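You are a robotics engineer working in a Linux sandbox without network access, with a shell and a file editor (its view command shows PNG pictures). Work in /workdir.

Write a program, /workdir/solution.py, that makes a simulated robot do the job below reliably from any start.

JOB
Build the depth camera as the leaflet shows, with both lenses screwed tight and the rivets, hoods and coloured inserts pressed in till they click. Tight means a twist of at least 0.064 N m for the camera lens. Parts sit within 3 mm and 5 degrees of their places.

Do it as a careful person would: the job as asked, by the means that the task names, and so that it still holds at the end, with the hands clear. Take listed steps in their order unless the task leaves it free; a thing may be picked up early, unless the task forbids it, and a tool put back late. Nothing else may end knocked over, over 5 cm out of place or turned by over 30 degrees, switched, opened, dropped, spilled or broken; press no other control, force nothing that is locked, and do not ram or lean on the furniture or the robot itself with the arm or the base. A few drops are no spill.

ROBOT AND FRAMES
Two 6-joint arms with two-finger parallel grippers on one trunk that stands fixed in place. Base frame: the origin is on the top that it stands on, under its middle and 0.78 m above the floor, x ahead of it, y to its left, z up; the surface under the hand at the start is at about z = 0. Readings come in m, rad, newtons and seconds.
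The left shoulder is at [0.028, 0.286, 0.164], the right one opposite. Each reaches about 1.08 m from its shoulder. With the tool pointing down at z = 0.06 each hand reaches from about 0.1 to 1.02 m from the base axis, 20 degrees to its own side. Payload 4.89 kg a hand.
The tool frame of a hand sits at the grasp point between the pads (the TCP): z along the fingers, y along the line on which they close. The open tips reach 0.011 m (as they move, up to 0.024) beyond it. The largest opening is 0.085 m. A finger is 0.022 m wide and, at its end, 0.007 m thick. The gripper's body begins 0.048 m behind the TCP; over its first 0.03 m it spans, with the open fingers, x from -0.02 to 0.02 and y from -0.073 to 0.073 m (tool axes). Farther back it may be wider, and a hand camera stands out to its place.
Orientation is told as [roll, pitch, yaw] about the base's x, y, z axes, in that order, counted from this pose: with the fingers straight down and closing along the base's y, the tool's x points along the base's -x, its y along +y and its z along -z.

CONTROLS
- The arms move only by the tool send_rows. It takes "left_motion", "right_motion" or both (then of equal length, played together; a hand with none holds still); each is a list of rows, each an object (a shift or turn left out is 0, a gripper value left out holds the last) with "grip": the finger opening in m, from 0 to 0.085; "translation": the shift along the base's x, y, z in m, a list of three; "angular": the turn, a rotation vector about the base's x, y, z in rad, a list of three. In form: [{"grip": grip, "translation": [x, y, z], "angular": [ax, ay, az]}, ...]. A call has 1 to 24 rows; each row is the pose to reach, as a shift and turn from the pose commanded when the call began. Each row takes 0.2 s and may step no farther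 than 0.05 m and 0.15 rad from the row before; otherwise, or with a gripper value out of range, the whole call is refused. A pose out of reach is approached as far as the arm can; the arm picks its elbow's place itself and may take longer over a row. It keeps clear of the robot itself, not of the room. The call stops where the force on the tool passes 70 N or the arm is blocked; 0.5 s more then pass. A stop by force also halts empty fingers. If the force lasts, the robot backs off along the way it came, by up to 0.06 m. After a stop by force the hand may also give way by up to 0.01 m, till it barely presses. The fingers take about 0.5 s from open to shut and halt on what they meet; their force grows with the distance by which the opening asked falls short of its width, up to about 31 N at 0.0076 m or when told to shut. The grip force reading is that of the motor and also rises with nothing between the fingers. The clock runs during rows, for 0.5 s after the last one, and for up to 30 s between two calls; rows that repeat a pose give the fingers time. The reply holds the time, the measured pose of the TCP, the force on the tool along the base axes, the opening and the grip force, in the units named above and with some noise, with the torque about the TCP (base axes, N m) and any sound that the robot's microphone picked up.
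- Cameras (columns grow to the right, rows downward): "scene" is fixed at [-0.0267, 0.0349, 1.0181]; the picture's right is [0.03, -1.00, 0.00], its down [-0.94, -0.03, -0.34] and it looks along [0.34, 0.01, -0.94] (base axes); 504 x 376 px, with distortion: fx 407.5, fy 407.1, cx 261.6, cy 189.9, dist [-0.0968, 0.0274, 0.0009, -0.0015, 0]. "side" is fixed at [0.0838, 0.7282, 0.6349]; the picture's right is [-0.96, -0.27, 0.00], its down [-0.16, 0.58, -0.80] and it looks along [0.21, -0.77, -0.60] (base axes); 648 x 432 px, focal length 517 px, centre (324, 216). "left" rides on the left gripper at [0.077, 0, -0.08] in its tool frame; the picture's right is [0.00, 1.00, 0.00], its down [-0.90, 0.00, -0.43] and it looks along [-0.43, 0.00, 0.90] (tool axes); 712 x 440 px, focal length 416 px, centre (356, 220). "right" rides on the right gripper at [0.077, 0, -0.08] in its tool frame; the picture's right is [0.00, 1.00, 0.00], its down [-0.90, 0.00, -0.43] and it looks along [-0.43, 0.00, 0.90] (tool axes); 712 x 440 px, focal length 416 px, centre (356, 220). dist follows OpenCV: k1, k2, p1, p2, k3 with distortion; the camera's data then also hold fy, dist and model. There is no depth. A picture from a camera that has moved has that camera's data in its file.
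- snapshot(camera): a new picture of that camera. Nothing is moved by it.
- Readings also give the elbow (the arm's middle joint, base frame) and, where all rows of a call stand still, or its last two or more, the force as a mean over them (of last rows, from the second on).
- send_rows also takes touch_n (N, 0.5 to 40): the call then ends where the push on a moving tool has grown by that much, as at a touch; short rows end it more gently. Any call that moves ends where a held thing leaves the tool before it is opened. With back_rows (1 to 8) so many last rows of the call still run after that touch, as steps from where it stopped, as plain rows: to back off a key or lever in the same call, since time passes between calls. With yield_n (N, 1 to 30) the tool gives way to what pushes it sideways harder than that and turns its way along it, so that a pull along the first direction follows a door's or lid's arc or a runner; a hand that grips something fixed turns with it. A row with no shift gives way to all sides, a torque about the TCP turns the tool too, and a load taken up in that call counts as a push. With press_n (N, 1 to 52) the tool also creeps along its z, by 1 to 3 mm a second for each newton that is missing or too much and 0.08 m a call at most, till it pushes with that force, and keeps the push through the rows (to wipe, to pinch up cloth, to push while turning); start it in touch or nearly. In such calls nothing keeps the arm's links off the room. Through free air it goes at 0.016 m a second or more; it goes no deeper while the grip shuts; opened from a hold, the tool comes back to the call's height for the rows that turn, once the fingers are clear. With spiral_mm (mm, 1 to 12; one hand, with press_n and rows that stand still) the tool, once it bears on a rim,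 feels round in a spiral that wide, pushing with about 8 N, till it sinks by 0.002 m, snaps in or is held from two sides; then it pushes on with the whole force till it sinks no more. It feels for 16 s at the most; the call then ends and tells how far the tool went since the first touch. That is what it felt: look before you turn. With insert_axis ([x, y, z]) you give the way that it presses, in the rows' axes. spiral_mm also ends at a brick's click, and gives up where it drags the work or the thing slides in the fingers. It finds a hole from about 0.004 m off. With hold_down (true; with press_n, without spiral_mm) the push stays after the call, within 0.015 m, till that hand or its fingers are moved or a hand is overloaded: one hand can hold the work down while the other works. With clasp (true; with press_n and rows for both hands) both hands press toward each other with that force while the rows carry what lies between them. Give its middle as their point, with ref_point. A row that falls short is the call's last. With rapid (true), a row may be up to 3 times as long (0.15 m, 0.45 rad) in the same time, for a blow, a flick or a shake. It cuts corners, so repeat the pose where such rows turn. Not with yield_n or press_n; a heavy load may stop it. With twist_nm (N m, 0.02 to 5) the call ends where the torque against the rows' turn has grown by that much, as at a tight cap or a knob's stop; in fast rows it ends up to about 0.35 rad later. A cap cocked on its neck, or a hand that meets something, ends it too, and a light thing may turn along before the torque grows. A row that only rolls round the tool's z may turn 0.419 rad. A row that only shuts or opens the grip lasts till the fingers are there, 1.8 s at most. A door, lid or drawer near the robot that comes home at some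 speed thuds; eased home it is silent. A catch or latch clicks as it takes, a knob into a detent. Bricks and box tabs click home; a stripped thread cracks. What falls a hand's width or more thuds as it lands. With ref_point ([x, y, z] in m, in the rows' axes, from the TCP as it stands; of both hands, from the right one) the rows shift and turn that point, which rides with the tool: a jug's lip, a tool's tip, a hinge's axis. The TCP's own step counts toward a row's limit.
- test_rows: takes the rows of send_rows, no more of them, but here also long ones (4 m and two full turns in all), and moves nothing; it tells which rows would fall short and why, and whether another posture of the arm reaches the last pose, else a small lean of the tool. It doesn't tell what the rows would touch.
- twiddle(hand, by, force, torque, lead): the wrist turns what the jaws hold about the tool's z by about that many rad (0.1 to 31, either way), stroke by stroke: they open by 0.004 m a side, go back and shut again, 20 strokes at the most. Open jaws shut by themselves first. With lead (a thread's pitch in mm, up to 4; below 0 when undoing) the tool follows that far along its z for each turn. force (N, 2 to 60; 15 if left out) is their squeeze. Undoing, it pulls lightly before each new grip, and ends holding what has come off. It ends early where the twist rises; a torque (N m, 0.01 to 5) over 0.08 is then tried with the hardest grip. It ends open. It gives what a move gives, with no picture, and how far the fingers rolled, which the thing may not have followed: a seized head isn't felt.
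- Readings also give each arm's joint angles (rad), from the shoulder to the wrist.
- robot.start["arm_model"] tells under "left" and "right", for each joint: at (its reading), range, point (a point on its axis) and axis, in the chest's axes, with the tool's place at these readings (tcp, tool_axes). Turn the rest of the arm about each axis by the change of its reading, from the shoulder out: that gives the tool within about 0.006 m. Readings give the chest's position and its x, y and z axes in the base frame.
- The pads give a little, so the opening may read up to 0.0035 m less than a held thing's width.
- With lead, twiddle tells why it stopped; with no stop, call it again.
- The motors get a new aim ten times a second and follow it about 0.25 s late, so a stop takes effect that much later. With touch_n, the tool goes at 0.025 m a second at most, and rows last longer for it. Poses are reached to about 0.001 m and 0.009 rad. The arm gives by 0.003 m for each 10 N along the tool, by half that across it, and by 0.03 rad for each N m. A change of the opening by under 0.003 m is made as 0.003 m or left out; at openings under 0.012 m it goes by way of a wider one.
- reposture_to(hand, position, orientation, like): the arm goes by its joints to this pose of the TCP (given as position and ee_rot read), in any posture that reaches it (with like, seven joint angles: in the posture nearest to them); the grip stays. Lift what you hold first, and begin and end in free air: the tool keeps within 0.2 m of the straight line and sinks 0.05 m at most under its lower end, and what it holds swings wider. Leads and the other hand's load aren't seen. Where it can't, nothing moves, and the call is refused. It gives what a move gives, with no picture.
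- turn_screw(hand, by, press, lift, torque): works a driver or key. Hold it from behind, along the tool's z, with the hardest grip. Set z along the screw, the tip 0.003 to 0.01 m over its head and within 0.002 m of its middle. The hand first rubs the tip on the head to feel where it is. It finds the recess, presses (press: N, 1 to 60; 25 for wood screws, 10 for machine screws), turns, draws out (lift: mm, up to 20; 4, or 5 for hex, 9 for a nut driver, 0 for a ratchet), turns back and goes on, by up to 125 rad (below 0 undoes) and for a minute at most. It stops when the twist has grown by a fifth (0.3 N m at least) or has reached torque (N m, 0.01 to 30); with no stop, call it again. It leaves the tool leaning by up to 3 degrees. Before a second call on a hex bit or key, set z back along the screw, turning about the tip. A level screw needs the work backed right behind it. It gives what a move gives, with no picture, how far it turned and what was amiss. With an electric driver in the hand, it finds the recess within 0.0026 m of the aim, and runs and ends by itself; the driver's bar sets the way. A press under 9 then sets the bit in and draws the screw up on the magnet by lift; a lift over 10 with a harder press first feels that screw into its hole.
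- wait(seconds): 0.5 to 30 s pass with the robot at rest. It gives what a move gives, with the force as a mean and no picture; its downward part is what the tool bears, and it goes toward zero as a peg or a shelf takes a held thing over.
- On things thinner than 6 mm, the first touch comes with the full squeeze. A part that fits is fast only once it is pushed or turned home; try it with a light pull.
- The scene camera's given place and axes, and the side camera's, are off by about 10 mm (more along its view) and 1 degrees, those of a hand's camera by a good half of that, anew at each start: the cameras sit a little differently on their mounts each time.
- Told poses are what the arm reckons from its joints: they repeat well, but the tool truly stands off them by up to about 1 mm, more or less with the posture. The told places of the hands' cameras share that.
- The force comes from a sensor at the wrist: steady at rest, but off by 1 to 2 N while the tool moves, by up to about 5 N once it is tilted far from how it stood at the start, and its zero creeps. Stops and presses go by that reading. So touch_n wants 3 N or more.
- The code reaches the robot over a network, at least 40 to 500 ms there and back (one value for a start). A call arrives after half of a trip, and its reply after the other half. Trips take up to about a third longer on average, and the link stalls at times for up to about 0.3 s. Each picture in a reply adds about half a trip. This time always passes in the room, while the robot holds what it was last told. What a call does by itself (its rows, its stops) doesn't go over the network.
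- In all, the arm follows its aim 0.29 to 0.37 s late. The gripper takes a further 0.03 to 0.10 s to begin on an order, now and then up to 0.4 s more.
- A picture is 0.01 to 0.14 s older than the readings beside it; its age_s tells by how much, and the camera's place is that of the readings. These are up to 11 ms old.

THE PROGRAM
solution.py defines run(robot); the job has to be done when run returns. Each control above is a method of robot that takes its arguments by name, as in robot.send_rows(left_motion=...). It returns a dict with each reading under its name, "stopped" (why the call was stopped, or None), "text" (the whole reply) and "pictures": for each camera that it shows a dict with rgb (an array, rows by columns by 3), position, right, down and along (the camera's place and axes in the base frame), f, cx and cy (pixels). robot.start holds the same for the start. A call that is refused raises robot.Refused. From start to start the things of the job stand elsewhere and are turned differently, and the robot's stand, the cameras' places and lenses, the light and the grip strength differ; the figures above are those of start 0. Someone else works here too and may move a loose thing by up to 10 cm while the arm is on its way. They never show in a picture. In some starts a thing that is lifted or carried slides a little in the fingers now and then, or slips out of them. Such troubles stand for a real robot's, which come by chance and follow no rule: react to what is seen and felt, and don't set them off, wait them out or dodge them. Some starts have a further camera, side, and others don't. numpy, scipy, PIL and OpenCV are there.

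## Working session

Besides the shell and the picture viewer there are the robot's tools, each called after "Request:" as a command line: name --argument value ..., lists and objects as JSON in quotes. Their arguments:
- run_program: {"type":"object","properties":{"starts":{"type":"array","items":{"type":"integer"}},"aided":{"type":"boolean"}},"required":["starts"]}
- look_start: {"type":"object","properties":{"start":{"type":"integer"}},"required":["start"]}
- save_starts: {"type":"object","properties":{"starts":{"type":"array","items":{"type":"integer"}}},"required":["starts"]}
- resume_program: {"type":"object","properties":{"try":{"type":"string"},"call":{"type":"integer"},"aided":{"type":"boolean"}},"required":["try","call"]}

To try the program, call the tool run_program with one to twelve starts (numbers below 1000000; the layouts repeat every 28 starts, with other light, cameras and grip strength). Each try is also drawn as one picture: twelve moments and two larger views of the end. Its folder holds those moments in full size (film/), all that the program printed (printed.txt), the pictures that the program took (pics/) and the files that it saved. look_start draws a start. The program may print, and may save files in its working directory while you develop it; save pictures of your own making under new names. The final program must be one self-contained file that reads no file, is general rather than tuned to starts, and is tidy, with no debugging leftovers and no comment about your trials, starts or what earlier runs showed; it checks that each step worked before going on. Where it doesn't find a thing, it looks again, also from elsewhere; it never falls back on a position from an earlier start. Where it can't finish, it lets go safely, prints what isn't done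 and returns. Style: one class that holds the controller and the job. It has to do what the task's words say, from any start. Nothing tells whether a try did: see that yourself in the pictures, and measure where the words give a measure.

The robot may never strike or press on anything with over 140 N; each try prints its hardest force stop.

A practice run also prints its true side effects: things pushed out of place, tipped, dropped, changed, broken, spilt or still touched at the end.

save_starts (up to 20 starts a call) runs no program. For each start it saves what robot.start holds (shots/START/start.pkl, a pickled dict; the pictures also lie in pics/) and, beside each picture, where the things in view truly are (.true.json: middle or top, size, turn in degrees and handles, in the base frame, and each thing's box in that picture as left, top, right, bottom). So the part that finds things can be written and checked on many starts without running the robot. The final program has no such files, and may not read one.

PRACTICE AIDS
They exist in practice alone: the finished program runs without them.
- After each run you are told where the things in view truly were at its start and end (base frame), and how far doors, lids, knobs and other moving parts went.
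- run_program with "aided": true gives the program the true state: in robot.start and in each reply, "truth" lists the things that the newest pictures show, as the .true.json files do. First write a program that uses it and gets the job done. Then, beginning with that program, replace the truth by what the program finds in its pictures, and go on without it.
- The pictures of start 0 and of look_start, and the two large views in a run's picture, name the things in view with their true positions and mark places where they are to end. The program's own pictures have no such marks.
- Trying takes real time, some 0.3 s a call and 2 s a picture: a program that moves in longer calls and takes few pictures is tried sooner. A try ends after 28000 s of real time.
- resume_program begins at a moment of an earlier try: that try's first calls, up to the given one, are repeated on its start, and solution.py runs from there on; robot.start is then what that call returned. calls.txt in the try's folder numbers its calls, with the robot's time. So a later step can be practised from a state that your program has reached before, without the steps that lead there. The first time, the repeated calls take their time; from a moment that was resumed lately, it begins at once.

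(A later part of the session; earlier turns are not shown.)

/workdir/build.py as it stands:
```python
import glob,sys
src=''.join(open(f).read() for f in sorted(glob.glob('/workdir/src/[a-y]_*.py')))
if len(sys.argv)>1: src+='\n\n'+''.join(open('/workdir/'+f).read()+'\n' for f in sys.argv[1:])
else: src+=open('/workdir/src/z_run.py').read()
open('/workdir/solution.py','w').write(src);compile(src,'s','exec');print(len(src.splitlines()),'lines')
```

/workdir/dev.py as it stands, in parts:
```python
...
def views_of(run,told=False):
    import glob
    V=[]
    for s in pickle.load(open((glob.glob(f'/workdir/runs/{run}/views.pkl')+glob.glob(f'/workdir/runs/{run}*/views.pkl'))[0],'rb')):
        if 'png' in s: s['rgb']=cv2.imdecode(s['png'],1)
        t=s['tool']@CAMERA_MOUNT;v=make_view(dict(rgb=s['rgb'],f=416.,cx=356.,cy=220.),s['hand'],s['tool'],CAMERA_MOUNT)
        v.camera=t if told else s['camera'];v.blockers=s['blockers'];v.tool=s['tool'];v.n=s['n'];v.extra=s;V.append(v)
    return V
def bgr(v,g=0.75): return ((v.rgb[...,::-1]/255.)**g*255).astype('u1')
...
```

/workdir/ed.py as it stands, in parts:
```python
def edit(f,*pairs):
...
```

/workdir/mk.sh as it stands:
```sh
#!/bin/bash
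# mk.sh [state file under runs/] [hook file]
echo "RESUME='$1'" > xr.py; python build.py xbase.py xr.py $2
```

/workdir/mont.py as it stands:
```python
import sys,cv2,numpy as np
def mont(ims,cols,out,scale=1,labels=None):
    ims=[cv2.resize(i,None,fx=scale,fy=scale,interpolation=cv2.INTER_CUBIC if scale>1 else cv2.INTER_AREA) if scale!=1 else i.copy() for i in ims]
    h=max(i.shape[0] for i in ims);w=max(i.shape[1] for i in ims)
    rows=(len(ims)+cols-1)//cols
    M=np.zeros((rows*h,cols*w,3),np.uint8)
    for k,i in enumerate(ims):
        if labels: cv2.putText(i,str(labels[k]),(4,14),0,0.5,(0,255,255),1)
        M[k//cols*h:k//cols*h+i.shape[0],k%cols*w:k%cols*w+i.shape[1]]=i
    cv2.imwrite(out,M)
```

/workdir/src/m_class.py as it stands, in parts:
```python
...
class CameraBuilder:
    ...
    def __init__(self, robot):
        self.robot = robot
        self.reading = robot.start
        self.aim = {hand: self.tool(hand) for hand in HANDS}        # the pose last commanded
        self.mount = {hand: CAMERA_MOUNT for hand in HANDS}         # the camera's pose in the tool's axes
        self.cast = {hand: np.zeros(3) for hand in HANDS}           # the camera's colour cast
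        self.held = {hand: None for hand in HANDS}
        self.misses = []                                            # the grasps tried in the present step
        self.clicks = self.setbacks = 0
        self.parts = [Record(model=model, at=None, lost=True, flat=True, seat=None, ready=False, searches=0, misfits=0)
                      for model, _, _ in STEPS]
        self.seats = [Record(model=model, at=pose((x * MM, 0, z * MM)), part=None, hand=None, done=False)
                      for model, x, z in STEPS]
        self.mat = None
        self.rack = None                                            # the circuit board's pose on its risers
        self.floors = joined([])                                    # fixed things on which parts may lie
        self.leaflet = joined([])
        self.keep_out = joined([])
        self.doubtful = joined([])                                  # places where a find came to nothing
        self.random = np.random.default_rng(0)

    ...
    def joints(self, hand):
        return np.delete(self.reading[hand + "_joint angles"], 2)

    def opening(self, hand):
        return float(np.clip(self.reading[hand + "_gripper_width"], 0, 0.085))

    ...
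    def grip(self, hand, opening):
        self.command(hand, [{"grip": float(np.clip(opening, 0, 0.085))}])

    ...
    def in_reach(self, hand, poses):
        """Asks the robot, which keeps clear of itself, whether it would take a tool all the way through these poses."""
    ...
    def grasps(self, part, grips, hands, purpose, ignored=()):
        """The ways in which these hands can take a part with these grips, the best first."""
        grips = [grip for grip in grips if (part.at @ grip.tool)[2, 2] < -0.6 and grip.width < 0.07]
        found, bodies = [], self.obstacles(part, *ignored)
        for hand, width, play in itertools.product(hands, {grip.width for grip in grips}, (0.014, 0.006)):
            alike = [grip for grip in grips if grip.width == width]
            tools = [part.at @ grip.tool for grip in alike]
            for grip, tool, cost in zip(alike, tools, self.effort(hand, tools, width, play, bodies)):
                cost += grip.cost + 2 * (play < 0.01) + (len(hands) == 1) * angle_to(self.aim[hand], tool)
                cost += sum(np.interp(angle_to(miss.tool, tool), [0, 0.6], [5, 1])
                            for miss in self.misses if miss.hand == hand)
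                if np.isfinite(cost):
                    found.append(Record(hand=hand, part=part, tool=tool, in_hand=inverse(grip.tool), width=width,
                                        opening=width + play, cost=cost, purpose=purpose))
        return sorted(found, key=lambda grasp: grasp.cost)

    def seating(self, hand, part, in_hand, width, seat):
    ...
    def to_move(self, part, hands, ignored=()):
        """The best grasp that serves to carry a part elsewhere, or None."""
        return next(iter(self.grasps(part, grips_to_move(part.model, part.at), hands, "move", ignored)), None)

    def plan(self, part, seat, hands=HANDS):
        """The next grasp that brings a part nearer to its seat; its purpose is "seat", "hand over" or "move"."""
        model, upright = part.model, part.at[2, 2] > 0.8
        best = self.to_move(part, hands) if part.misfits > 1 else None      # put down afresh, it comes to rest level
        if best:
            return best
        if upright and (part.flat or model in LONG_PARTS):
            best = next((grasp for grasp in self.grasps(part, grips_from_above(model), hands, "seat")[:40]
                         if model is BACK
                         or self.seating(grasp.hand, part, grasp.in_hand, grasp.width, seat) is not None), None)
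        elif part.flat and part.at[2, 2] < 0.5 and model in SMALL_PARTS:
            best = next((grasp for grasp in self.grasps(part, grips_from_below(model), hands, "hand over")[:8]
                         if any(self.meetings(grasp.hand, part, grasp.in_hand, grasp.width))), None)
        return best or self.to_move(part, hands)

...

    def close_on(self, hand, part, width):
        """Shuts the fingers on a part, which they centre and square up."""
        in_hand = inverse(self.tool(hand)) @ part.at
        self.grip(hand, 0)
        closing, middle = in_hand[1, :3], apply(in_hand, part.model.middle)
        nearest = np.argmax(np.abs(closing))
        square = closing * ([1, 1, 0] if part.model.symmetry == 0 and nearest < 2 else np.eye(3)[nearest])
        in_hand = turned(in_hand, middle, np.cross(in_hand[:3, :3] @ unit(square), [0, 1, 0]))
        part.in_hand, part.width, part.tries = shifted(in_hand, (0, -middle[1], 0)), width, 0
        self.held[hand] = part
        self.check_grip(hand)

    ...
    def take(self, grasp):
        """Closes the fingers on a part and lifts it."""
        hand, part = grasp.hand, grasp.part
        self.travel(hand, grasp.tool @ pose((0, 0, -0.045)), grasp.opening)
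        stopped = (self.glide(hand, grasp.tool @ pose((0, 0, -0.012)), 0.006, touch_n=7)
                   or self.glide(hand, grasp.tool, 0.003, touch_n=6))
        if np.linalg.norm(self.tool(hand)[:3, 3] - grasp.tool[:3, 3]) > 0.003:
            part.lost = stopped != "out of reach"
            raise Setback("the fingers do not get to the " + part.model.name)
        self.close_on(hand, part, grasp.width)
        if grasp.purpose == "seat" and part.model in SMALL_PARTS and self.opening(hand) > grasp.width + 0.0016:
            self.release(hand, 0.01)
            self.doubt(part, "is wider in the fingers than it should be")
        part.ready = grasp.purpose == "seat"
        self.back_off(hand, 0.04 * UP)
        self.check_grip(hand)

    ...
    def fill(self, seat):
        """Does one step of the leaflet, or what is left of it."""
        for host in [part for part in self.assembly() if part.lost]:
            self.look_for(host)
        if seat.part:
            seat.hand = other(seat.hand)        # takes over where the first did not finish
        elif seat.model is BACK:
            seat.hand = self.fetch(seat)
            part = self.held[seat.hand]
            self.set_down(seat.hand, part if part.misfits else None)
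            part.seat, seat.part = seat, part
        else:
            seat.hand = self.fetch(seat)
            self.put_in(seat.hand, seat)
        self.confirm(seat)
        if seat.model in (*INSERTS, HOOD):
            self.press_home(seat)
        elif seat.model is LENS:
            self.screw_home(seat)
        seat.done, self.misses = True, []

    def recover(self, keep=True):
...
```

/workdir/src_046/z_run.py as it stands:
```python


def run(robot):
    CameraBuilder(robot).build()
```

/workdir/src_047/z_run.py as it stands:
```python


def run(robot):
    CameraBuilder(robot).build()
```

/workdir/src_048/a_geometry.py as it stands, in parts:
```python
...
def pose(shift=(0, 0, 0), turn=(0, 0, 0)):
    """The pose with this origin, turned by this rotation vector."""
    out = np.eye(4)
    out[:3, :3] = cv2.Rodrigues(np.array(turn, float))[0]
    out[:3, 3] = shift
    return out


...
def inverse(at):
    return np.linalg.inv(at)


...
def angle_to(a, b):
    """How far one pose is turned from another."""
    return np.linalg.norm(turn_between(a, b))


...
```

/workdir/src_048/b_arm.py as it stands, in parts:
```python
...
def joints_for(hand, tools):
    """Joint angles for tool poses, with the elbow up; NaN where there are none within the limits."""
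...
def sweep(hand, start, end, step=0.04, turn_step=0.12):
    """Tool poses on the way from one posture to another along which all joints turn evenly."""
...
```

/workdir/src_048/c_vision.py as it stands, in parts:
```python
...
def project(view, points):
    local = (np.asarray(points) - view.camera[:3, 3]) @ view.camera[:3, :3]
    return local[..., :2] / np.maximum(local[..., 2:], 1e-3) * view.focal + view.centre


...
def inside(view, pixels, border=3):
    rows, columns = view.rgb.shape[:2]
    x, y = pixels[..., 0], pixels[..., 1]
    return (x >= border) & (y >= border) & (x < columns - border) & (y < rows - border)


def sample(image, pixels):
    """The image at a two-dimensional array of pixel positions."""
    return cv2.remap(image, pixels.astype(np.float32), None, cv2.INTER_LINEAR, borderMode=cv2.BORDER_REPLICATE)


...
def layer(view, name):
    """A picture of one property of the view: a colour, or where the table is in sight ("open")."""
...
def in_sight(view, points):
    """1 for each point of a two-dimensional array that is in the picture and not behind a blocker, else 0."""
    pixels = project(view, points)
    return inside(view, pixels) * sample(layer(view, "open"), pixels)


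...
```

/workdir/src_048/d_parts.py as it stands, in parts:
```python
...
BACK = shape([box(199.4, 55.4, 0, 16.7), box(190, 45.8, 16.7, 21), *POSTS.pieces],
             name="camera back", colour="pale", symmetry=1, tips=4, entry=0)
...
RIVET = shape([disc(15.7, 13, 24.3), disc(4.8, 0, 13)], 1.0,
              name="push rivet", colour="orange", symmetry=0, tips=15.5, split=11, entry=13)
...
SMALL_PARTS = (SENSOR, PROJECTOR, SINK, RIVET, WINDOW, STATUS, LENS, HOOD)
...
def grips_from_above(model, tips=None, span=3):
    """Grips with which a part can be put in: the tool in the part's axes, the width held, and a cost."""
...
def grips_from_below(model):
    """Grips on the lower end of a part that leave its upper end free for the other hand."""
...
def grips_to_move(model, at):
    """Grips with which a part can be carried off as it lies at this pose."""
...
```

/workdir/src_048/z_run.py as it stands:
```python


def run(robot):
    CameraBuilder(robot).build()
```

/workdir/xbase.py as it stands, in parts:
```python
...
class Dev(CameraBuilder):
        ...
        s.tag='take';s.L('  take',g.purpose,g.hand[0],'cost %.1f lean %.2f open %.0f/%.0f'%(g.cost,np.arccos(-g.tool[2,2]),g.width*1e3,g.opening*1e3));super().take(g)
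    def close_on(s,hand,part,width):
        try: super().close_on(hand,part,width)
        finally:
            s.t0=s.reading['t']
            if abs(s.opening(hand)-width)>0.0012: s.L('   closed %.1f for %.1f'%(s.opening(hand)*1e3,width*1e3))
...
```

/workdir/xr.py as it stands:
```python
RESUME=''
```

```bash
cd /workdir; cp -r src src_050; cat > e1.py <<'EOF'
from ed import edit
edit('src/m_class.py',
('''        self.clicks = self.setbacks = 0
''','''        self.vetoed = []                                            # and those that the arm would not get to
        self.clicks = self.setbacks = 0
'''),
('''        """The ways in which these hands can take a part with these grips, the best first."""
''','''        """The ways in which these hands can take a part with these grips, the best first.

        A single hand is one that stands by the part already, and the robot is asked whether it gets there.
        """
'''),
('''        return sorted(found, key=lambda grasp: grasp.cost)
''','''        for grasp in sorted(found, key=lambda grasp: grasp.cost):
            hand, tool = grasp.hand, grasp.tool
            if any(one.hand == hand and angle_to(one.tool, tool) + 10 * np.abs(one.tool - tool)[:3, 3].max() < 0.2
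                   for one in self.vetoed):
                continue
            before = joints_for(hand, tool @ pose((0, 0, -0.05)))[0]
            if len(hands) > 1 or self.in_reach(hand, sweep(hand, self.joints(hand), before) + [tool]):
                yield grasp
            else:
                self.vetoed.append(grasp)
'''),
('''next(iter(self.grasps(part, grips_to_move(part.model, part.at), hands, "move", ignored)), None)''',
'''next(self.grasps(part, grips_to_move(part.model, part.at), hands, "move", ignored), None)'''),
('''            best = next((grasp for grasp in self.grasps(part, grips_from_above(model), hands, "seat")[:40]
                         if model is BACK
''','''            grasps = itertools.islice(self.grasps(part, grips_from_above(model), hands, "seat"), 40)
            best = next((grasp for grasp in grasps if model is BACK
'''),
('''            best = next((grasp for grasp in self.grasps(part, grips_from_below(model), hands, "hand over")[:8]
''','''            grasps = itertools.islice(self.grasps(part, grips_from_below(model), hands, "hand over"), 8)
            best = next((grasp for grasp in grasps
'''),
('''        seat.done, self.misses = True, []
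''','''        seat.done, self.misses, self.vetoed = True, [], []
'''),
('''    def close_on(self, hand, part, width):
        """Shuts the fingers on a part, which they centre and square up."""
        in_hand = inverse(self.tool(hand)) @ part.at
        self.grip(hand, 0)
''','''    def close_on(self, hand, part, width, anyhow=False):
        """Shuts the fingers on a part, which they centre and square up. With anyhow, a narrower hold will do too."""
        in_hand = inverse(self.tool(hand)) @ part.at
        self.grip(hand, 0)
        if anyhow and 0.4 * width < self.opening(hand) < width:
            width = self.opening(hand)
'''),
('''        self.close_on(hand, part, grasp.width)
''','''        self.close_on(hand, part, grasp.width, grasp.purpose == "move" and part.model in SMALL_PARTS)
'''))
edit('xbase.py',('''    def close_on(s,hand,part,width):
        try: super().close_on(hand,part,width)''','''    def close_on(s,hand,part,width,*a):
        try: super().close_on(hand,part,width,*a)'''))
EOF
python e1.py && ./mk.sh 050_start147/state_8.pkl && python names.py; awk 'length>120' src/*.py; cat xr.py; sed -n '/def plan/,/def clearing/p' src/m_class.py
```

```text
2205 lines
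undefined hook run
unused persistent_id
unused persistent_load
attrs? set()
RESUME='050_start147/state_8.pkl'
    def plan(self, part, seat, hands=HANDS):
        """The next grasp that brings a part nearer to its seat; its purpose is "seat", "hand over" or "move"."""
        model, upright = part.model, part.at[2, 2] > 0.8
        best = self.to_move(part, hands) if part.misfits > 1 else None      # put down afresh, it comes to rest level
        if best:
            return best
        if upright and (part.flat or model in LONG_PARTS):
            grasps = itertools.islice(self.grasps(part, grips_from_above(model), hands, "seat"), 40)
            best = next((grasp for grasp in grasps if model is BACK
                         or self.seating(grasp.hand, part, grasp.in_hand, grasp.width, seat) is not None), None)
        elif part.flat and part.at[2, 2] < 0.5 and model in SMALL_PARTS:
            grasps = itertools.islice(self.grasps(part, grips_from_below(model), hands, "hand over"), 8)
            best = next((grasp for grasp in grasps
                         if any(self.meetings(grasp.hand, part, grasp.in_hand, grasp.width))), None)
        return best or self.to_move(part, hands)

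    def clearing(self, part):
```

```bash
cd /workdir; cat > xh.py <<'EOF'
def hook(b):
    b.robot.n=483
    p=[p for p in b.parts if p.model is RIVET and not p.seat][0];p.at=pose((0.17,0.4,0.1));p.lost=True
    b.seats=b.seats[:9]
EOF
./mk.sh 050_start147/state_8.pkl xh.py
```

```text
2210 lines
```

Request:
resume_program --try "050_start147" --call 483 --aided true

```text
start 147: the program ran to its end; ended at 1030 s after 223 calls; force stops 0; side effects: none; picture: runs/051_start147/film.png
truly, at the start (base frame, m): camera back middle [0.252, 0.052, 0.027], turned 77.0 degrees; circuit board middle [0.432, 0.202, 0.018], turned -90.0 degrees; image sensor middle [0.269, 0.309, 0.015], turned 103.0 degrees; image sensor middle [0.333, 0.1, 0.015], turned -50.0 degrees; dot projector middle [0.336, 0.027, 0.015], turned -37.0 degrees; heat sink middle [0.298, 0.265, 0.015], turned -175.0 degrees; camera cover middle [0.432, -0.043, 0.023], turned -90.0 degrees; push rivet middle [0.34, 0.185, 0.019], turned 132.0 degrees; camera lens middle [0.204, 0.231, 0.015], turned -176.0 degrees; lens hood middle [0.309, 0.215, 0.023], turned 83.0 degrees; push rivet middle [0.179, -0.071, 0.008], turned 135.0 degrees; camera lens middle [0.227, -0.203, 0.021], turned -78.0 degrees; lens hood middle [0.343, -0.235, 0.023], turned -64.0 degrees; projector window middle [0.373, 0.403, 0.014], turned 148.0 degrees; status lens middle [0.464, -0.176, 0.012], turned 80.0 degrees; camera leaflet middle [0.575, 0.275, 0.133], turned -90.0 degrees
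truly, at the end (base frame, m): camera back middle [0.252, 0.056, 0.027], turned 90.0 degrees; circuit board middle [0.252, 0.056, 0.031], turned 90.0 degrees; image sensor middle [0.251, 0.004, 0.039], turned 0.0 degrees; image sensor middle [0.252, 0.108, 0.039], turned 0.0 degrees; dot projector middle [0.252, 0.04, 0.039], turned 55.0 degrees; heat sink middle [0.252, 0.072, 0.039], turned -90.0 degrees; camera cover middle [0.252, 0.056, 0.041], turned 90.0 degrees; push rivet middle [0.17, 0.429, 0.013], turned -176.0 degrees; camera lens middle [0.204, 0.231, 0.015], turned -176.0 degrees; lens hood middle [0.309, 0.215, 0.023], turned 83.0 degrees; push rivet middle [0.252, -0.03, 0.053], turned -13.0 degrees; camera lens middle [0.227, -0.203, 0.021], turned -78.0 degrees; lens hood middle [0.343, -0.235, 0.023], turned -64.0 degrees; projector window middle [0.373, 0.403, 0.014], turned 148.0 degrees; status lens middle [0.464, -0.176, 0.012], turned 80.0 degrees
Setback: no clear way for the right hand
Setback: the push rivet is nowhere to be seen
Setback: the push rivet is nowhere to be seen
Setback: the push rivet is nowhere to be seen
Setback: the push rivet is nowhere to be seen
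Setback: the push rivet is nowhere to be seen
Not done: push rivet
cpu 113 MB 224
```

```bash
cd /workdir; cat runs/051_start147/log.txt | sed 's/  */ /g' | cut -c1-200; cat > t.py <<'EOF'
from dev import *
V=views_of('051_start147');c=np.array([0.17,0.429,0.013])
ims=[]
for v in V:
    p=project(v,c)
    if inside(v,p):
        v.cast=v.extra['cast'];print(v.n,v.hand,(v.camera[:3,3]*1e3).round(),'open %.1f'%in_sight(v,c[None,None])[0,0],'orange %.1f'%sample(layer(v,'orange'),p[None,None])[0,0])
        im=cv2.copyMakeBorder(bgr(v),80,80,80,80,0)[int(p[1]):int(p[1])+160,int(p[0]):int(p[0])+160];ims.append(im)
print(len(V))
ims=ims[:14];ims+=[ims[0]*0]*(14-len(ims));cv2.imwrite('view/a.png',np.vstack([np.hstack(ims[:7]),np.hstack(ims[7:])]))
EOF
python t.py
```

```text
483 684 == checkpoint 8
483 684 look for push rivet
484 684 vetoed r 21 [ 72.4 -214.9 637. ] row 1, 2, 3, 4, 5, 6, 7, 8, 9, 10 (row 1: the arm would meet the robot's body; short by 0.267 m and 0.384 rad;
484 684 !! SETBACK 8 no clear way for the right hand
487 688 look for push rivet
490 694 vetoed l 12 [259. 44. 288.2] row 1, 2, 3, 4, 5, 6, 7, 8, 9, 10, 11, 12 (row 1: joint 3 at its end (1 is at the shoulder); short by 0.431 m 
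491 694 vetoed l 11 [247.3 290.7 255.4] row 1, 2, 3, 4, 5, 6, 7, 8, 9, 10, 11 (row 1: joint 3 at its end (1 is at the shoulder); short by 0.425 m and 
492 694 vetoed l 11 [118.3 198.7 244.5] row 1, 2, 3, 4, 5, 6, 7, 8, 9, 10, 11 (row 1: joint 3 at its end (1 is at the shoulder); short by 0.428 m and 
493 694 vetoed l 22 [350.5 454.6 224.1] row 1, 2, 3, 4, 5, 6, 7, 8, 9, 10, 11, 12, 13, 14, 15, 16, 17, 18, 19, 20, 21, 22 (row 1: joint 3 at its end (
494 694 vetoed l 21 [436.3 108.2 261.8] row 1, 2, 3, 4, 5, 6, 7, 8, 9, 10, 11, 12, 13, 14, 15, 16, 17, 18, 19, 20, 21 (row 1: joint 3 at its end (1 is
495 694 vetoed l 20 [420.6 345.4 213.8] row 1, 2, 3, 4, 5, 6, 7, 8, 9, 10, 11, 12, 13, 14, 15, 16, 17, 18, 19, 20 (row 1: joint 3 at its end (1 is at 
510 721 vetoed l 10 [277.8 125.7 341.4] row 1, 2, 3, 4, 5, 6, 7, 8, 9, 10 (row 1: joint 3 at its end (1 is at the shoulder); short by 0.429 m and 0.75
511 721 vetoed l 10 [218.2 220.4 314.9] row 1, 2, 3, 4, 5, 6, 7, 8, 9, 10 (row 1: joint 3 at its end (1 is at the shoulder); short by 0.427 m and 0.64
512 721 vetoed l 10 [102.2 177.7 269.1] row 1, 2, 3, 4, 5, 6, 7, 8, 9, 10 (row 1: joint 3 at its end (1 is at the shoulder); short by 0.423 m and 0.76
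513 721 vetoed l 13 [ 78.6 -106.9 282.9] row 1, 2, 3, 4, 5, 6, 7, 8, 9, 10, 11, 12, 13 (row 1: joint 3 at its end (1 is at the shoulder); short by 0.43
514 721 vetoed l 15 [316.5 484. 262.9] row 1, 2, 3, 4, 5, 6, 7, 8, 9, 10, 11, 12, 13, 14, 15 (row 1: joint 3 at its end (1 is at the shoulder); short
515 721 vetoed l 15 [203.1 530.9 260.5] row 1, 2, 3, 4, 5, 6, 7, 8, 9, 10, 11, 12, 13, 14, 15 (row 1: joint 3 at its end (1 is at the shoulder); short
516 721 vetoed l 16 [499.4 47.8 267.7] row 1, 2, 3, 4, 5, 6, 7, 8, 9, 10, 11, 12, 13, 14, 15, 16 (row 1: joint 3 at its end (1 is at the shoulder); s
517 721 vetoed l 18 [480.5 473.3 278.9] row 1, 2, 3, 4, 5, 6, 7, 8, 9, 10, 11, 12, 13, 14, 15, 16, 17, 18 (row 1: joint 3 at its end (1 is at the shou
518 721 vetoed l 30 [455.8 396.7 309.9] row 1, 2, 3, 4, 5, 6, 7, 8, 9, 10, 11, 12, 13, 14, 15 (row 1: joint 3 at its end (1 is at the shoulder); short
534 748 !! SETBACK 8 the push rivet is nowhere to be seen
537 782 look for push rivet
540 787 vetoed l 14 [339.2 339.6 239.9] row 1, 2, 3, 4, 5, 6, 7, 8, 9, 10, 11, 12, 13, 14 (row 1: joint 3 at its end (1 is at the shoulder); short by 
541 787 vetoed l 11 [198.8 215.7 261.2] row 1, 2, 3, 4, 5, 6, 7, 8, 9, 10, 11 (row 1: joint 3 at its end (1 is at the shoulder); short by 0.425 m and 
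542 787 vetoed l 13 [263.5 347.2 199.7] row 1, 2, 3, 4, 5, 6, 7, 8, 9, 10, 11, 12, 13 (row 1: joint 3 at its end (1 is at the shoulder); short by 0.42
543 787 vetoed l 17 [472.4 -60.1 226.8] row 1, 2, 3, 4, 5, 6, 7, 8, 9, 10, 11, 12, 13, 14, 15, 16, 17 (row 1: joint 3 at its end (1 is at the shoulder
544 787 vetoed l 19 [440.7 495.7 219.6] row 1, 2, 3, 4, 5, 6, 7, 8, 9, 10, 11, 12, 13, 14, 15, 16, 17, 18, 19 (row 1: joint 3 at its end (1 is at the 
562 833 vetoed l 11 [241.1 138.1 298.9] row 1, 2, 3, 4, 5, 6, 7, 8, 9, 10, 11 (row 1: joint 3 at its end (1 is at the shoulder); short by 0.429 m and 
563 833 vetoed l 10 [114.3 45.8 309.7] row 1, 2, 3, 4, 5, 6, 7, 8, 9, 10 (row 1: joint 3 at its end (1 is at the shoulder); short by 0.426 m and 0.73
564 833 vetoed l 14 [402.6 401.5 341.6] row 1, 2, 3, 4, 5, 6, 7, 8, 9, 10, 11, 12, 13, 14 (row 1: joint 3 at its end (1 is at the shoulder); short by 
565 833 vetoed l 13 [ 48.7 -121.5 313.8] row 1, 2, 3, 4, 5, 6, 7, 8, 9, 10, 11, 12, 13 (row 1: joint 3 at its end (1 is at the shoulder); short by 0.43
566 833 vetoed l 17 [264.6 461.4 326. ] row 1, 2, 3, 4, 5, 6, 7, 8, 9, 10, 11, 12, 13, 14, 15, 16, 17 (row 1: joint 3 at its end (1 is at the shoulder
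567 833 vetoed l 15 [447.9 -77.5 345.3] row 1, 2, 3, 4, 5, 6, 7, 8, 9, 10, 11, 12, 13, 14, 15 (row 1: joint 3 at its end (1 is at the shoulder); short
568 833 vetoed l 26 [502.9 423.7 302. ] row 1, 2, 3, 4, 5, 6, 7, 8, 9, 10, 11, 12, 13 (row 1: joint 3 at its end (1 is at the shoulder); short by 0.42
569 833 vetoed l 15 [276.3 547.1 316.1] row 1, 2, 3, 4, 5, 6, 7, 8, 9, 10, 11, 12, 13, 14, 15 (row 1: joint 3 at its end (1 is at the shoulder); short
588 863 !! SETBACK 8 the push rivet is nowhere to be seen
591 877 look for push rivet
594 883 vetoed l 10 [291.1 262.6 334.7] row 1, 2, 3, 4, 5, 6, 7, 8, 9, 10 (row 1: joint 3 at its end (1 is at the shoulder); short by 0.428 m and 0.73
595 883 vetoed l 10 [ 91.4 254. 283.1] row 1, 2, 3, 4, 5, 6, 7, 8, 9, 10 (row 1: joint 3 at its end (1 is at the shoulder); short by 0.431 m and 0.64
596 883 vetoed l 14 [287.2 485.2 305.8] row 1, 2, 3, 4, 5, 6, 7, 8, 9, 10, 11, 12, 13, 14 (row 1: joint 3 at its end (1 is at the shoulder); short by 
597 883 vetoed l 17 [529.8 -25.1 292.6] row 1, 2, 3, 4, 5, 6, 7, 8, 9, 10, 11, 12, 13, 14, 15, 16, 17 (row 1: joint 3 at its end (1 is at the shoulder
598 883 vetoed l 26 [412.3 411.9 272.8] row 1, 2, 3, 4, 5, 6, 7, 8, 9, 10, 11, 12, 13 (row 1: joint 3 at its end (1 is at the shoulder); short by 0.42
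599 883 vetoed l 16 [173.1 552.6 323.1] row 1, 2, 3, 4, 5, 6, 7, 8, 9, 10, 11, 12, 13, 14, 15, 16 (row 1: joint 3 at its end (1 is at the shoulder); s
600 883 vetoed l 22 [ 54.2 581.1 303.3] row 1, 2, 3, 4, 5, 6, 7, 8, 9, 10, 11, 12, 13, 14, 15, 16, 17, 18, 19, 20, 21, 22 (row 1: joint 3 at its end (
616 905 vetoed r 36 [ 247.3 -435.4 305.7] row 18 (row 18: the arm would meet the robot's body; short by 0.005 m and 0.052 rad; another posture of the ar
617 905 vetoed r 38 [ 247.3 -435.4 305.7] row 19 (row 19: the arm would meet the robot's body; short by 0.031 m and 0.0 rad; another posture of the arm 
618 905 vetoed r 37 [ 247.3 -435.4 305.7] row 19 (row 19: the arm would meet the robot's body; short by 0.005 m and 0.052 rad; another posture of the ar
619 905 vetoed r 39 [ 247.3 -435.4 305.7] row 20 (row 20: the arm would meet the robot's body; short by 0.031 m and 0.0 rad; another posture of the arm 
620 905 vetoed r 39 [ 247.3 -435.4 305.7] row 20 (row 20: the arm would meet the robot's body; short by 0.004 m and 0.035 rad; another posture of the ar
621 905 vetoed r 41 [ 247.3 -435.4 305.7] row 21 (row 21: the arm would meet the robot's body; short by 0.031 m and 0.0 rad; another posture of the arm 
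622 905 vetoed r 39 [ 247.3 -435.4 305.7] row 20 (row 20: the arm would meet the robot's body; short by 0.031 m and 0.0 rad; another posture of the arm 
623 905 vetoed r 39 [ 247.3 -435.4 305.7] row 20 (row 20: the arm would meet the robot's body; short by 0.008 m and 0.035 rad; another posture of the ar
627 919 !! SETBACK 8 the push rivet is nowhere to be seen
630 936 look for push rivet
633 942 vetoed l 15 [392.3 -88.1 275. ] row 1, 2, 3, 4, 5, 6, 7, 8, 9, 10, 11, 12, 13, 14, 15 (row 1: joint 3 at its end (1 is at the shoulder); short
634 942 vetoed l 12 [ 91.8 -29.5 283.3] row 1, 2, 3, 4, 5, 6, 7, 8, 9, 10, 11, 12 (row 1: joint 3 at its end (1 is at the shoulder); short by 0.43 m a
635 942 vetoed l 12 [285.5 240.2 242.7] row 1, 2, 3, 4, 5, 6, 7, 8, 9, 10, 11, 12 (row 1: joint 3 at its end (1 is at the shoulder); short by 0.427 m 
636 942 vetoed l 11 [114. 287.2 241.3] row 1, 2, 3, 4, 5, 6, 7, 8, 9, 10, 11 (row 1: joint 3 at its end (1 is at the shoulder); short by 0.436 m and 
637 942 vetoed l 14 [434.6 93.5 279.4] row 1, 2, 3, 4, 5, 6, 7, 8, 9, 10, 11, 12, 13, 14 (row 1: joint 3 at its end (1 is at the shoulder); short by 
638 942 vetoed l 13 [231.4 391.5 235.8] row 1, 2, 3, 4, 5, 6, 7, 8, 9, 10, 11, 12, 13 (row 1: joint 3 at its end (1 is at the shoulder); short by 0.43
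639 942 vetoed l 18 [362.9 330.9 265.2] row 1, 2, 3, 4, 5, 6, 7, 8, 9, 10, 11, 12, 13, 14, 15, 16, 17, 18 (row 1: joint 3 at its end (1 is at the shou
651 962 vetoed l 10 [254.6 40. 348.3] row 1, 2, 3, 4, 5, 6, 7, 8, 9, 10 (row 1: joint 3 at its end (1 is at the shoulder); short by 0.429 m and 0.75
652 962 vetoed l 17 [ 508. -109.6 327.1] row 1, 2, 3, 4, 5, 6, 7, 8, 9, 10, 11, 12, 13, 14, 15, 16, 17 (row 1: joint 3 at its end (1 is at the shoulder
653 962 vetoed l 9 [136.3 187.1 301.8] row 1, 2, 3, 4, 5, 6, 7, 8, 9 (row 1: joint 3 at its end (1 is at the shoulder); short by 0.422 m and 0.768 ra
654 962 vetoed l 13 [348.6 420.6 336.9] row 1, 2, 3, 4, 5, 6, 7, 8, 9, 10, 11, 12, 13 (row 1: joint 3 at its end (1 is at the shoulder); short by 0.43
655 962 vetoed l 16 [484.8 -75.3 312.4] row 1, 2, 3, 4, 5, 6, 7, 8, 9, 10, 11, 12, 13, 14, 15, 16 (row 1: joint 3 at its end (1 is at the shoulder); s
656 962 vetoed l 13 [396. 119.3 305.1] row 1, 2, 3, 4, 5, 6, 7, 8, 9, 10, 11, 12, 13 (row 1: joint 3 at its end (1 is at the shoulder); short by 0.43
657 962 vetoed l 16 [290.5 486.1 269. ] row 1, 2, 3, 4, 5, 6, 7, 8, 9, 10, 11, 12, 13, 14, 15, 16 (row 1: joint 3 at its end (1 is at the shoulder); s
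658 962 vetoed l 33 [405.1 420.5 293.6] row 1, 2, 3, 4, 5, 6, 7, 8, 9, 10, 11, 12, 13, 14, 15, 16, 17 (row 1: joint 3 at its end (1 is at the shoulder
674 985 !! SETBACK 8 the push rivet is nowhere to be seen
677 997 look for push rivet
680 1001 vetoed l 12 [281.3 -14.6 319. ] row 1, 2, 3, 4, 5, 6, 7, 8, 9, 10, 11, 12 (row 1: joint 3 at its end (1 is at the shoulder); short by 0.433 m 
681 1001 vetoed l 10 [ 58.6 117.3 302.9] row 1, 2, 3, 4, 5, 6, 7, 8, 9, 10 (row 1: joint 3 at its end (1 is at the shoulder); short by 0.426 m and 0.68
682 1001 vetoed l 12 [107.7 -20. 286.5] row 1, 2, 3, 4, 5, 6, 7, 8, 9, 10, 11, 12 (row 1: joint 3 at its end (1 is at the shoulder); short by 0.43 m a
683 1001 vetoed l 12 [270.6 328.9 287.1] row 1, 2, 3, 4, 5, 6, 7, 8, 9, 10, 11, 12 (row 1: joint 3 at its end (1 is at the shoulder); short by 0.431 m 
684 1001 vetoed l 15 [380.9 483.8 313.3] row 1, 2, 3, 4, 5, 6, 7, 8, 9, 10, 11, 12, 13, 14, 15 (row 1: joint 3 at its end (1 is at the shoulder); short
685 1001 vetoed l 16 [489.2 15.4 283.7] row 1, 2, 3, 4, 5, 6, 7, 8, 9, 10, 11, 12, 13, 14, 15, 16 (row 1: joint 3 at its end (1 is at the shoulder); s
686 1001 vetoed l 24 [ 484.1 -334. 283.3] row 1, 2, 3, 4, 5, 6, 7, 8, 9, 10, 11, 12 (row 1: joint 3 at its end (1 is at the shoulder); short by 0.439 m 
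687 1001 vetoed l 18 [ 88.8 569.7 319. ] row 1, 2, 3, 4, 5, 6, 7, 8, 9, 10, 11, 12, 13, 14, 15, 16, 17, 18 (row 1: joint 3 at its end (1 is at the shou
688 1001 vetoed l 32 [438.7 337.4 275.2] row 1, 2, 3, 4, 5, 6, 7, 8, 9, 10, 11, 12, 13, 14, 15, 16 (row 1: joint 3 at its end (1 is at the shoulder); s
689 1001 vetoed l 19 [256.4 397. 287.5] row 1, 2, 3, 4, 5, 6, 7, 8, 9, 10, 11, 12, 13, 14, 15, 16, 17, 18, 19 (row 1: joint 3 at its end (1 is at the 
701 1019 !! SETBACK 8 the push rivet is nowhere to be seen
556 right [ 34.  46. 335.] open 1.0 orange 1.0
572 right [248.  13. 413.] open 1.0 orange 1.0
609 right [127.  41. 392.] open 1.0 orange 1.0
38
```

```bash
cd /workdir && cat xh.py && cat mk.sh && wc -l src/*.py && ls runs | tail -20
```

```text
def hook(b):
    b.robot.n=483
    p=[p for p in b.parts if p.model is RIVET and not p.seat][0];p.at=pose((0.17,0.4,0.1));p.lost=True
    b.seats=b.seats[:9]
#!/bin/bash
# mk.sh [state file under runs/] [hook file]
echo "RESUME='$1'" > xr.py; python build.py xbase.py xr.py $2
   171 src/a_geometry.py
   142 src/b_arm.py
   242 src/c_vision.py
   167 src/d_parts.py
   277 src/e_find.py
  1083 src/m_class.py
     4 src/z_run.py
  2086 total
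048_start134
048_start135
048_start136
049_start130
049_start131
049_start135
049_start137
049_start138
049_start139
049_start140
049_start141
050_start142
050_start143
050_start144
050_start145
050_start146
050_start147
050_start148
050_start149
051_start147
```

```bash
cd /workdir && cat xbase.py && cat build.py
```

```text
import pickle,time,os,traceback
np.set_printoptions(precision=1,suppress=True,linewidth=200)
MODELS={m.name:m for m,_,_ in STEPS}
def show(at): return '%s z%s yaw%.1f'%(at[:3,3]*1e3,np.round(at[:3,2],3).tolist(),np.degrees(np.arctan2(at[1,0],at[0,0])))
class Counter:
    def __init__(s,r,n=0): s.r=r;s.n=n;s.start={**r.start,'pictures':{h:r.start.get('pictures',{}).get(h,dict(f=416.,cx=356.,cy=220.)) for h in HANDS}};s.Refused=r.Refused;s.truth=[]
    def __getattr__(s,k):
        def f(*a,**kw):
            out=getattr(s.r,k)(*a,**kw);s.n+=1;s.last=out
            if k=='snapshot': s.truth=out.get('truth',[])
            return out
        return f
class Pk(pickle.Pickler):
    def persistent_id(s,o): return o.name if isinstance(o,Record) and hasattr(o,'pieces') and hasattr(o,'name') else ('R' if o is Record else None)
class Un(pickle.Unpickler):
    def persistent_load(s,k): return Record if k=='R' else MODELS[k]
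LOG=[];DEVTRIES=6
def log(*a):
    with open('log.txt','a') as f: print(*a,file=f)
_fit=fit
def fit(*a,**k):
    f=_fit(*a,**k);LOG.append(f);del LOG[:-8];return f
class Dev(CameraBuilder):
    def persist(s,action,tries):
        return super().persist(action,min(tries,DEVTRIES))
    shots=[];tag='';t0=0
    def L(s,*a): log('%d %.0f'%(s.robot.n,s.reading['t']),*a)
    def look(s,hand):
        v=super().look(hand);s.shots.append(dict(hand=hand,png=cv2.imencode('.png',v.rgb,[cv2.IMWRITE_PNG_COMPRESSION,1])[1],camera=v.camera,blockers=v.blockers,tool=s.tool(hand),n=s.robot.n,tag=s.tag,cast=v.cast,truth=s.robot.truth,held={h:(p.model.name,p.in_hand,s.opening(h)) for h,p in s.held.items() if p}));return v
    def save(s): pickle.dump(s.shots,open('views.pkl','wb'))
    def checkpoint(s,tag):
        d={k:v for k,v in vars(s).items() if k not in('robot','reading','shots') and not callable(v)}
        with open('state_%s.pkl'%tag,'wb') as f: Pk(f).dump((s.robot.n,d))
        s.L('== checkpoint',tag)
    def restore(s,path):
        s.robot.n,d=Un(open('/workdir/runs/'+path,'rb')).load();vars(s).update(d)
        for q in s.seats: vars(q).setdefault('hand','left')
        for p in s.parts: vars(p).setdefault('searches',0);vars(p).setdefault('misfits',0)
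    def err(s,model,at):
        c=apply(at,model.middle);T=[t for t in s.robot.truth if t['name']==model.name]
        if not T: return ''
        t=min(T,key=lambda t:np.linalg.norm(c-t['centre']));return 'err%s tilt %.0f/%d'%((c-t['centre'])*1e3,np.degrees(np.arccos(np.clip(at[2,2],-1,1))),t['tilt'])
    def command(s,hand,rows,**o):
        try: st=super().command(hand,rows,**o)
        except Setback as e: s.L('     DROP' if 'fingers' in str(e) else e,hand[0],s.tool(hand)[:3,3]*1e3,'rows',len(rows),str(s.reading['stopped'])[:22],'since grip %.1f'%(s.reading['t']-s.t0),s.reading.get('heard'));raise
        h=s.reading.get('heard')
        if st or h or 'press_n' in o: s.L('     cmd',hand[0],o,s.tool(hand)[:3,3]*1e3,'F',s.force(hand),'Mz',s.reading[hand+'_moment'][2],re.sub(r'stopped in row|.(left|right) hand.:|the commanded pose.*|the force on the tool changed by as much as was asked','',st or '')[:110],h or '')
        return st
    def in_reach(s,h,poses):
        r=super().in_reach(h,poses)
        if not r: s.L('     vetoed',h[0],len(poses),poses[-1][:3,3]*1e3,re.sub(r'.*fall short: ','',s.robot.last['text'])[:110])
        return r
    def prepare(s):
        s.tag='prep';super().prepare();s.L('prepared, lost',[p.model.name for p in s.parts if p.lost])
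    def fill(s,seat):
        k=s.seats.index(seat)
        if seat.done: return
        if not os.path.exists('state_%d.pkl'%k): s.checkpoint(k)
        try: super().fill(seat)
        except Setback as e: s.L('!! SETBACK',k,e);raise
    def inspect(s,hand,part,tool):
        s.tag='inspect';a=part.at
        try: super().inspect(hand,part,tool)
        finally: s.L('  inspect',hand[0],part.model.name,'flat' if part.flat else 'TILTED','share %.2f'%LOG[-1].share,'moved',(apply(part.at,part.model.middle)-apply(a,part.model.middle))*1e3,s.err(part.model,part.at))
    def take(s,g):
        s.tag='take';s.L('  take',g.purpose,g.hand[0],'cost %.1f lean %.2f open %.0f/%.0f'%(g.cost,np.arccos(-g.tool[2,2]),g.width*1e3,g.opening*1e3));super().take(g)
    def close_on(s,hand,part,width,*a):
        try: super().close_on(hand,part,width,*a)
        finally:
            s.t0=s.reading['t']
            if abs(s.opening(hand)-width)>0.0012: s.L('   closed %.1f for %.1f'%(s.opening(hand)*1e3,width*1e3))
    def check_hold(s,hand,views):
        p=s.held[hand];a=p.in_hand;m=p.model.middle;super().check_hold(hand,views)
        s.L('   hold',(apply(p.in_hand,m)-apply(a,m))*1e3,'dip %.1f'%(turn_between(a,p.in_hand)[1]*57.3),'after',s.err(p.model,s.tool(hand)@p.in_hand))
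    def sight_posts(s,views):
        super().sight_posts(views);s.L('   posts %.2f/%.2f'%(LOG[-2].share,LOG[-1].share),s.err(BACK,s.parts[0].at))
    def sight_assembly(s,views):
        host=s.host();a=host.at
        try: super().sight_assembly(views)
        finally: s.L('   host',host.model.name[-5:],len(views),'shares',[round(float(f.share),2) for f in LOG[-2:]],'moved',(host.at[:3,3]-a[:3,3])*1e3,s.err(host.model,host.at))
    def put_in(s,hand,seat):
        s.tag='put';p=s.held[hand];rel=s.release
        def r(h,play): s.L('   release at',(inverse(s.place_of(seat))@s.tool(h)@p.in_hand)[:3,3]*1e3,'F',s.force(h));rel(h,play)
        s.release=r
        try: super().put_in(hand,seat)
        finally: del s.release
    def twist(s,h,n=1):
        t=super().twist(h,n)
        if n>1: s.L('   untwisted Mz u%.3f'%t)
        return t
    def confirm(s,seat,*a):
        s.tag='confirm';p=seat.part
        try: super().confirm(seat,*a)
        finally:
            if seat.model in LONG_PARTS:
                s.L('   confirm shares',[round(float(f.share),2) for f in LOG[-4 if seat.model is BACK else -2:]],show(p.at),s.err(seat.model,p.at))
            else:
                f=max(LOG[-3:],key=lambda f:f.merit);s.L('   confirm share %.2f'%f.share,(inverse(s.place_of(seat))@f.at)[:3,3]*1e3,s.err(seat.model,s.place_of(seat)))
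    def hand_over(s,g): s.tag='over';s.L('  hand over');super().hand_over(g)
    def drag(s,p): s.L('  drag',p.model.name,show(p.at));super().drag(p);s.L('  dragged',show(p.at))
    def set_down(s,h,*a):
        p=s.held[h];super().set_down(h,*a);s.L('  set down',p.model.name,show(p.at))
    def look_for(s,p):
        s.save()
        s.tag='search';s.L('  look for',p.model.name);super().look_for(p);s.L('  found',show(p.at),s.err(p.model,p.at),'lost',[q.model.name for q in s.parts if q.lost])
    def calibrate(s,hand,board):
        r=super().calibrate(hand,board);m=inverse(CAMERA_MOUNT)@s.mount[hand];s.L('  mount',hand[0],m[:3,3]*1e3,turn_between(pose(),m)*57.3,'share %.2f'%LOG[-1].share,s.err(BOARD,r[1]));return r
    def screw_home(s,seat):
        super().screw_home(seat);s.L('  screwed')
def run(robot):
    b=Dev(Counter(robot))
    try:
        if RESUME:
            b.restore(RESUME);b.withdraw=lambda h:None;b.prepare=lambda:None
        if 'hook' in globals(): hook(b)
        b.build()
    except Exception: print(traceback.format_exc()[-900:])
    finally: b.save();print('cpu %.0f MB %d'%(time.process_time(),__import__('resource').getrusage(0).ru_maxrss/1024))
import glob,sys
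src=''.join(open(f).read() for f in sorted(glob.glob('/workdir/src/[a-y]_*.py')))
if len(sys.argv)>1: src+='\n\n'+''.join(open('/workdir/'+f).read()+'\n' for f in sys.argv[1:])
else: src+=open('/workdir/src/z_run.py').read()
open('/workdir/solution.py','w').write(src);compile(src,'s','exec');print(len(src.splitlines()),'lines')
```

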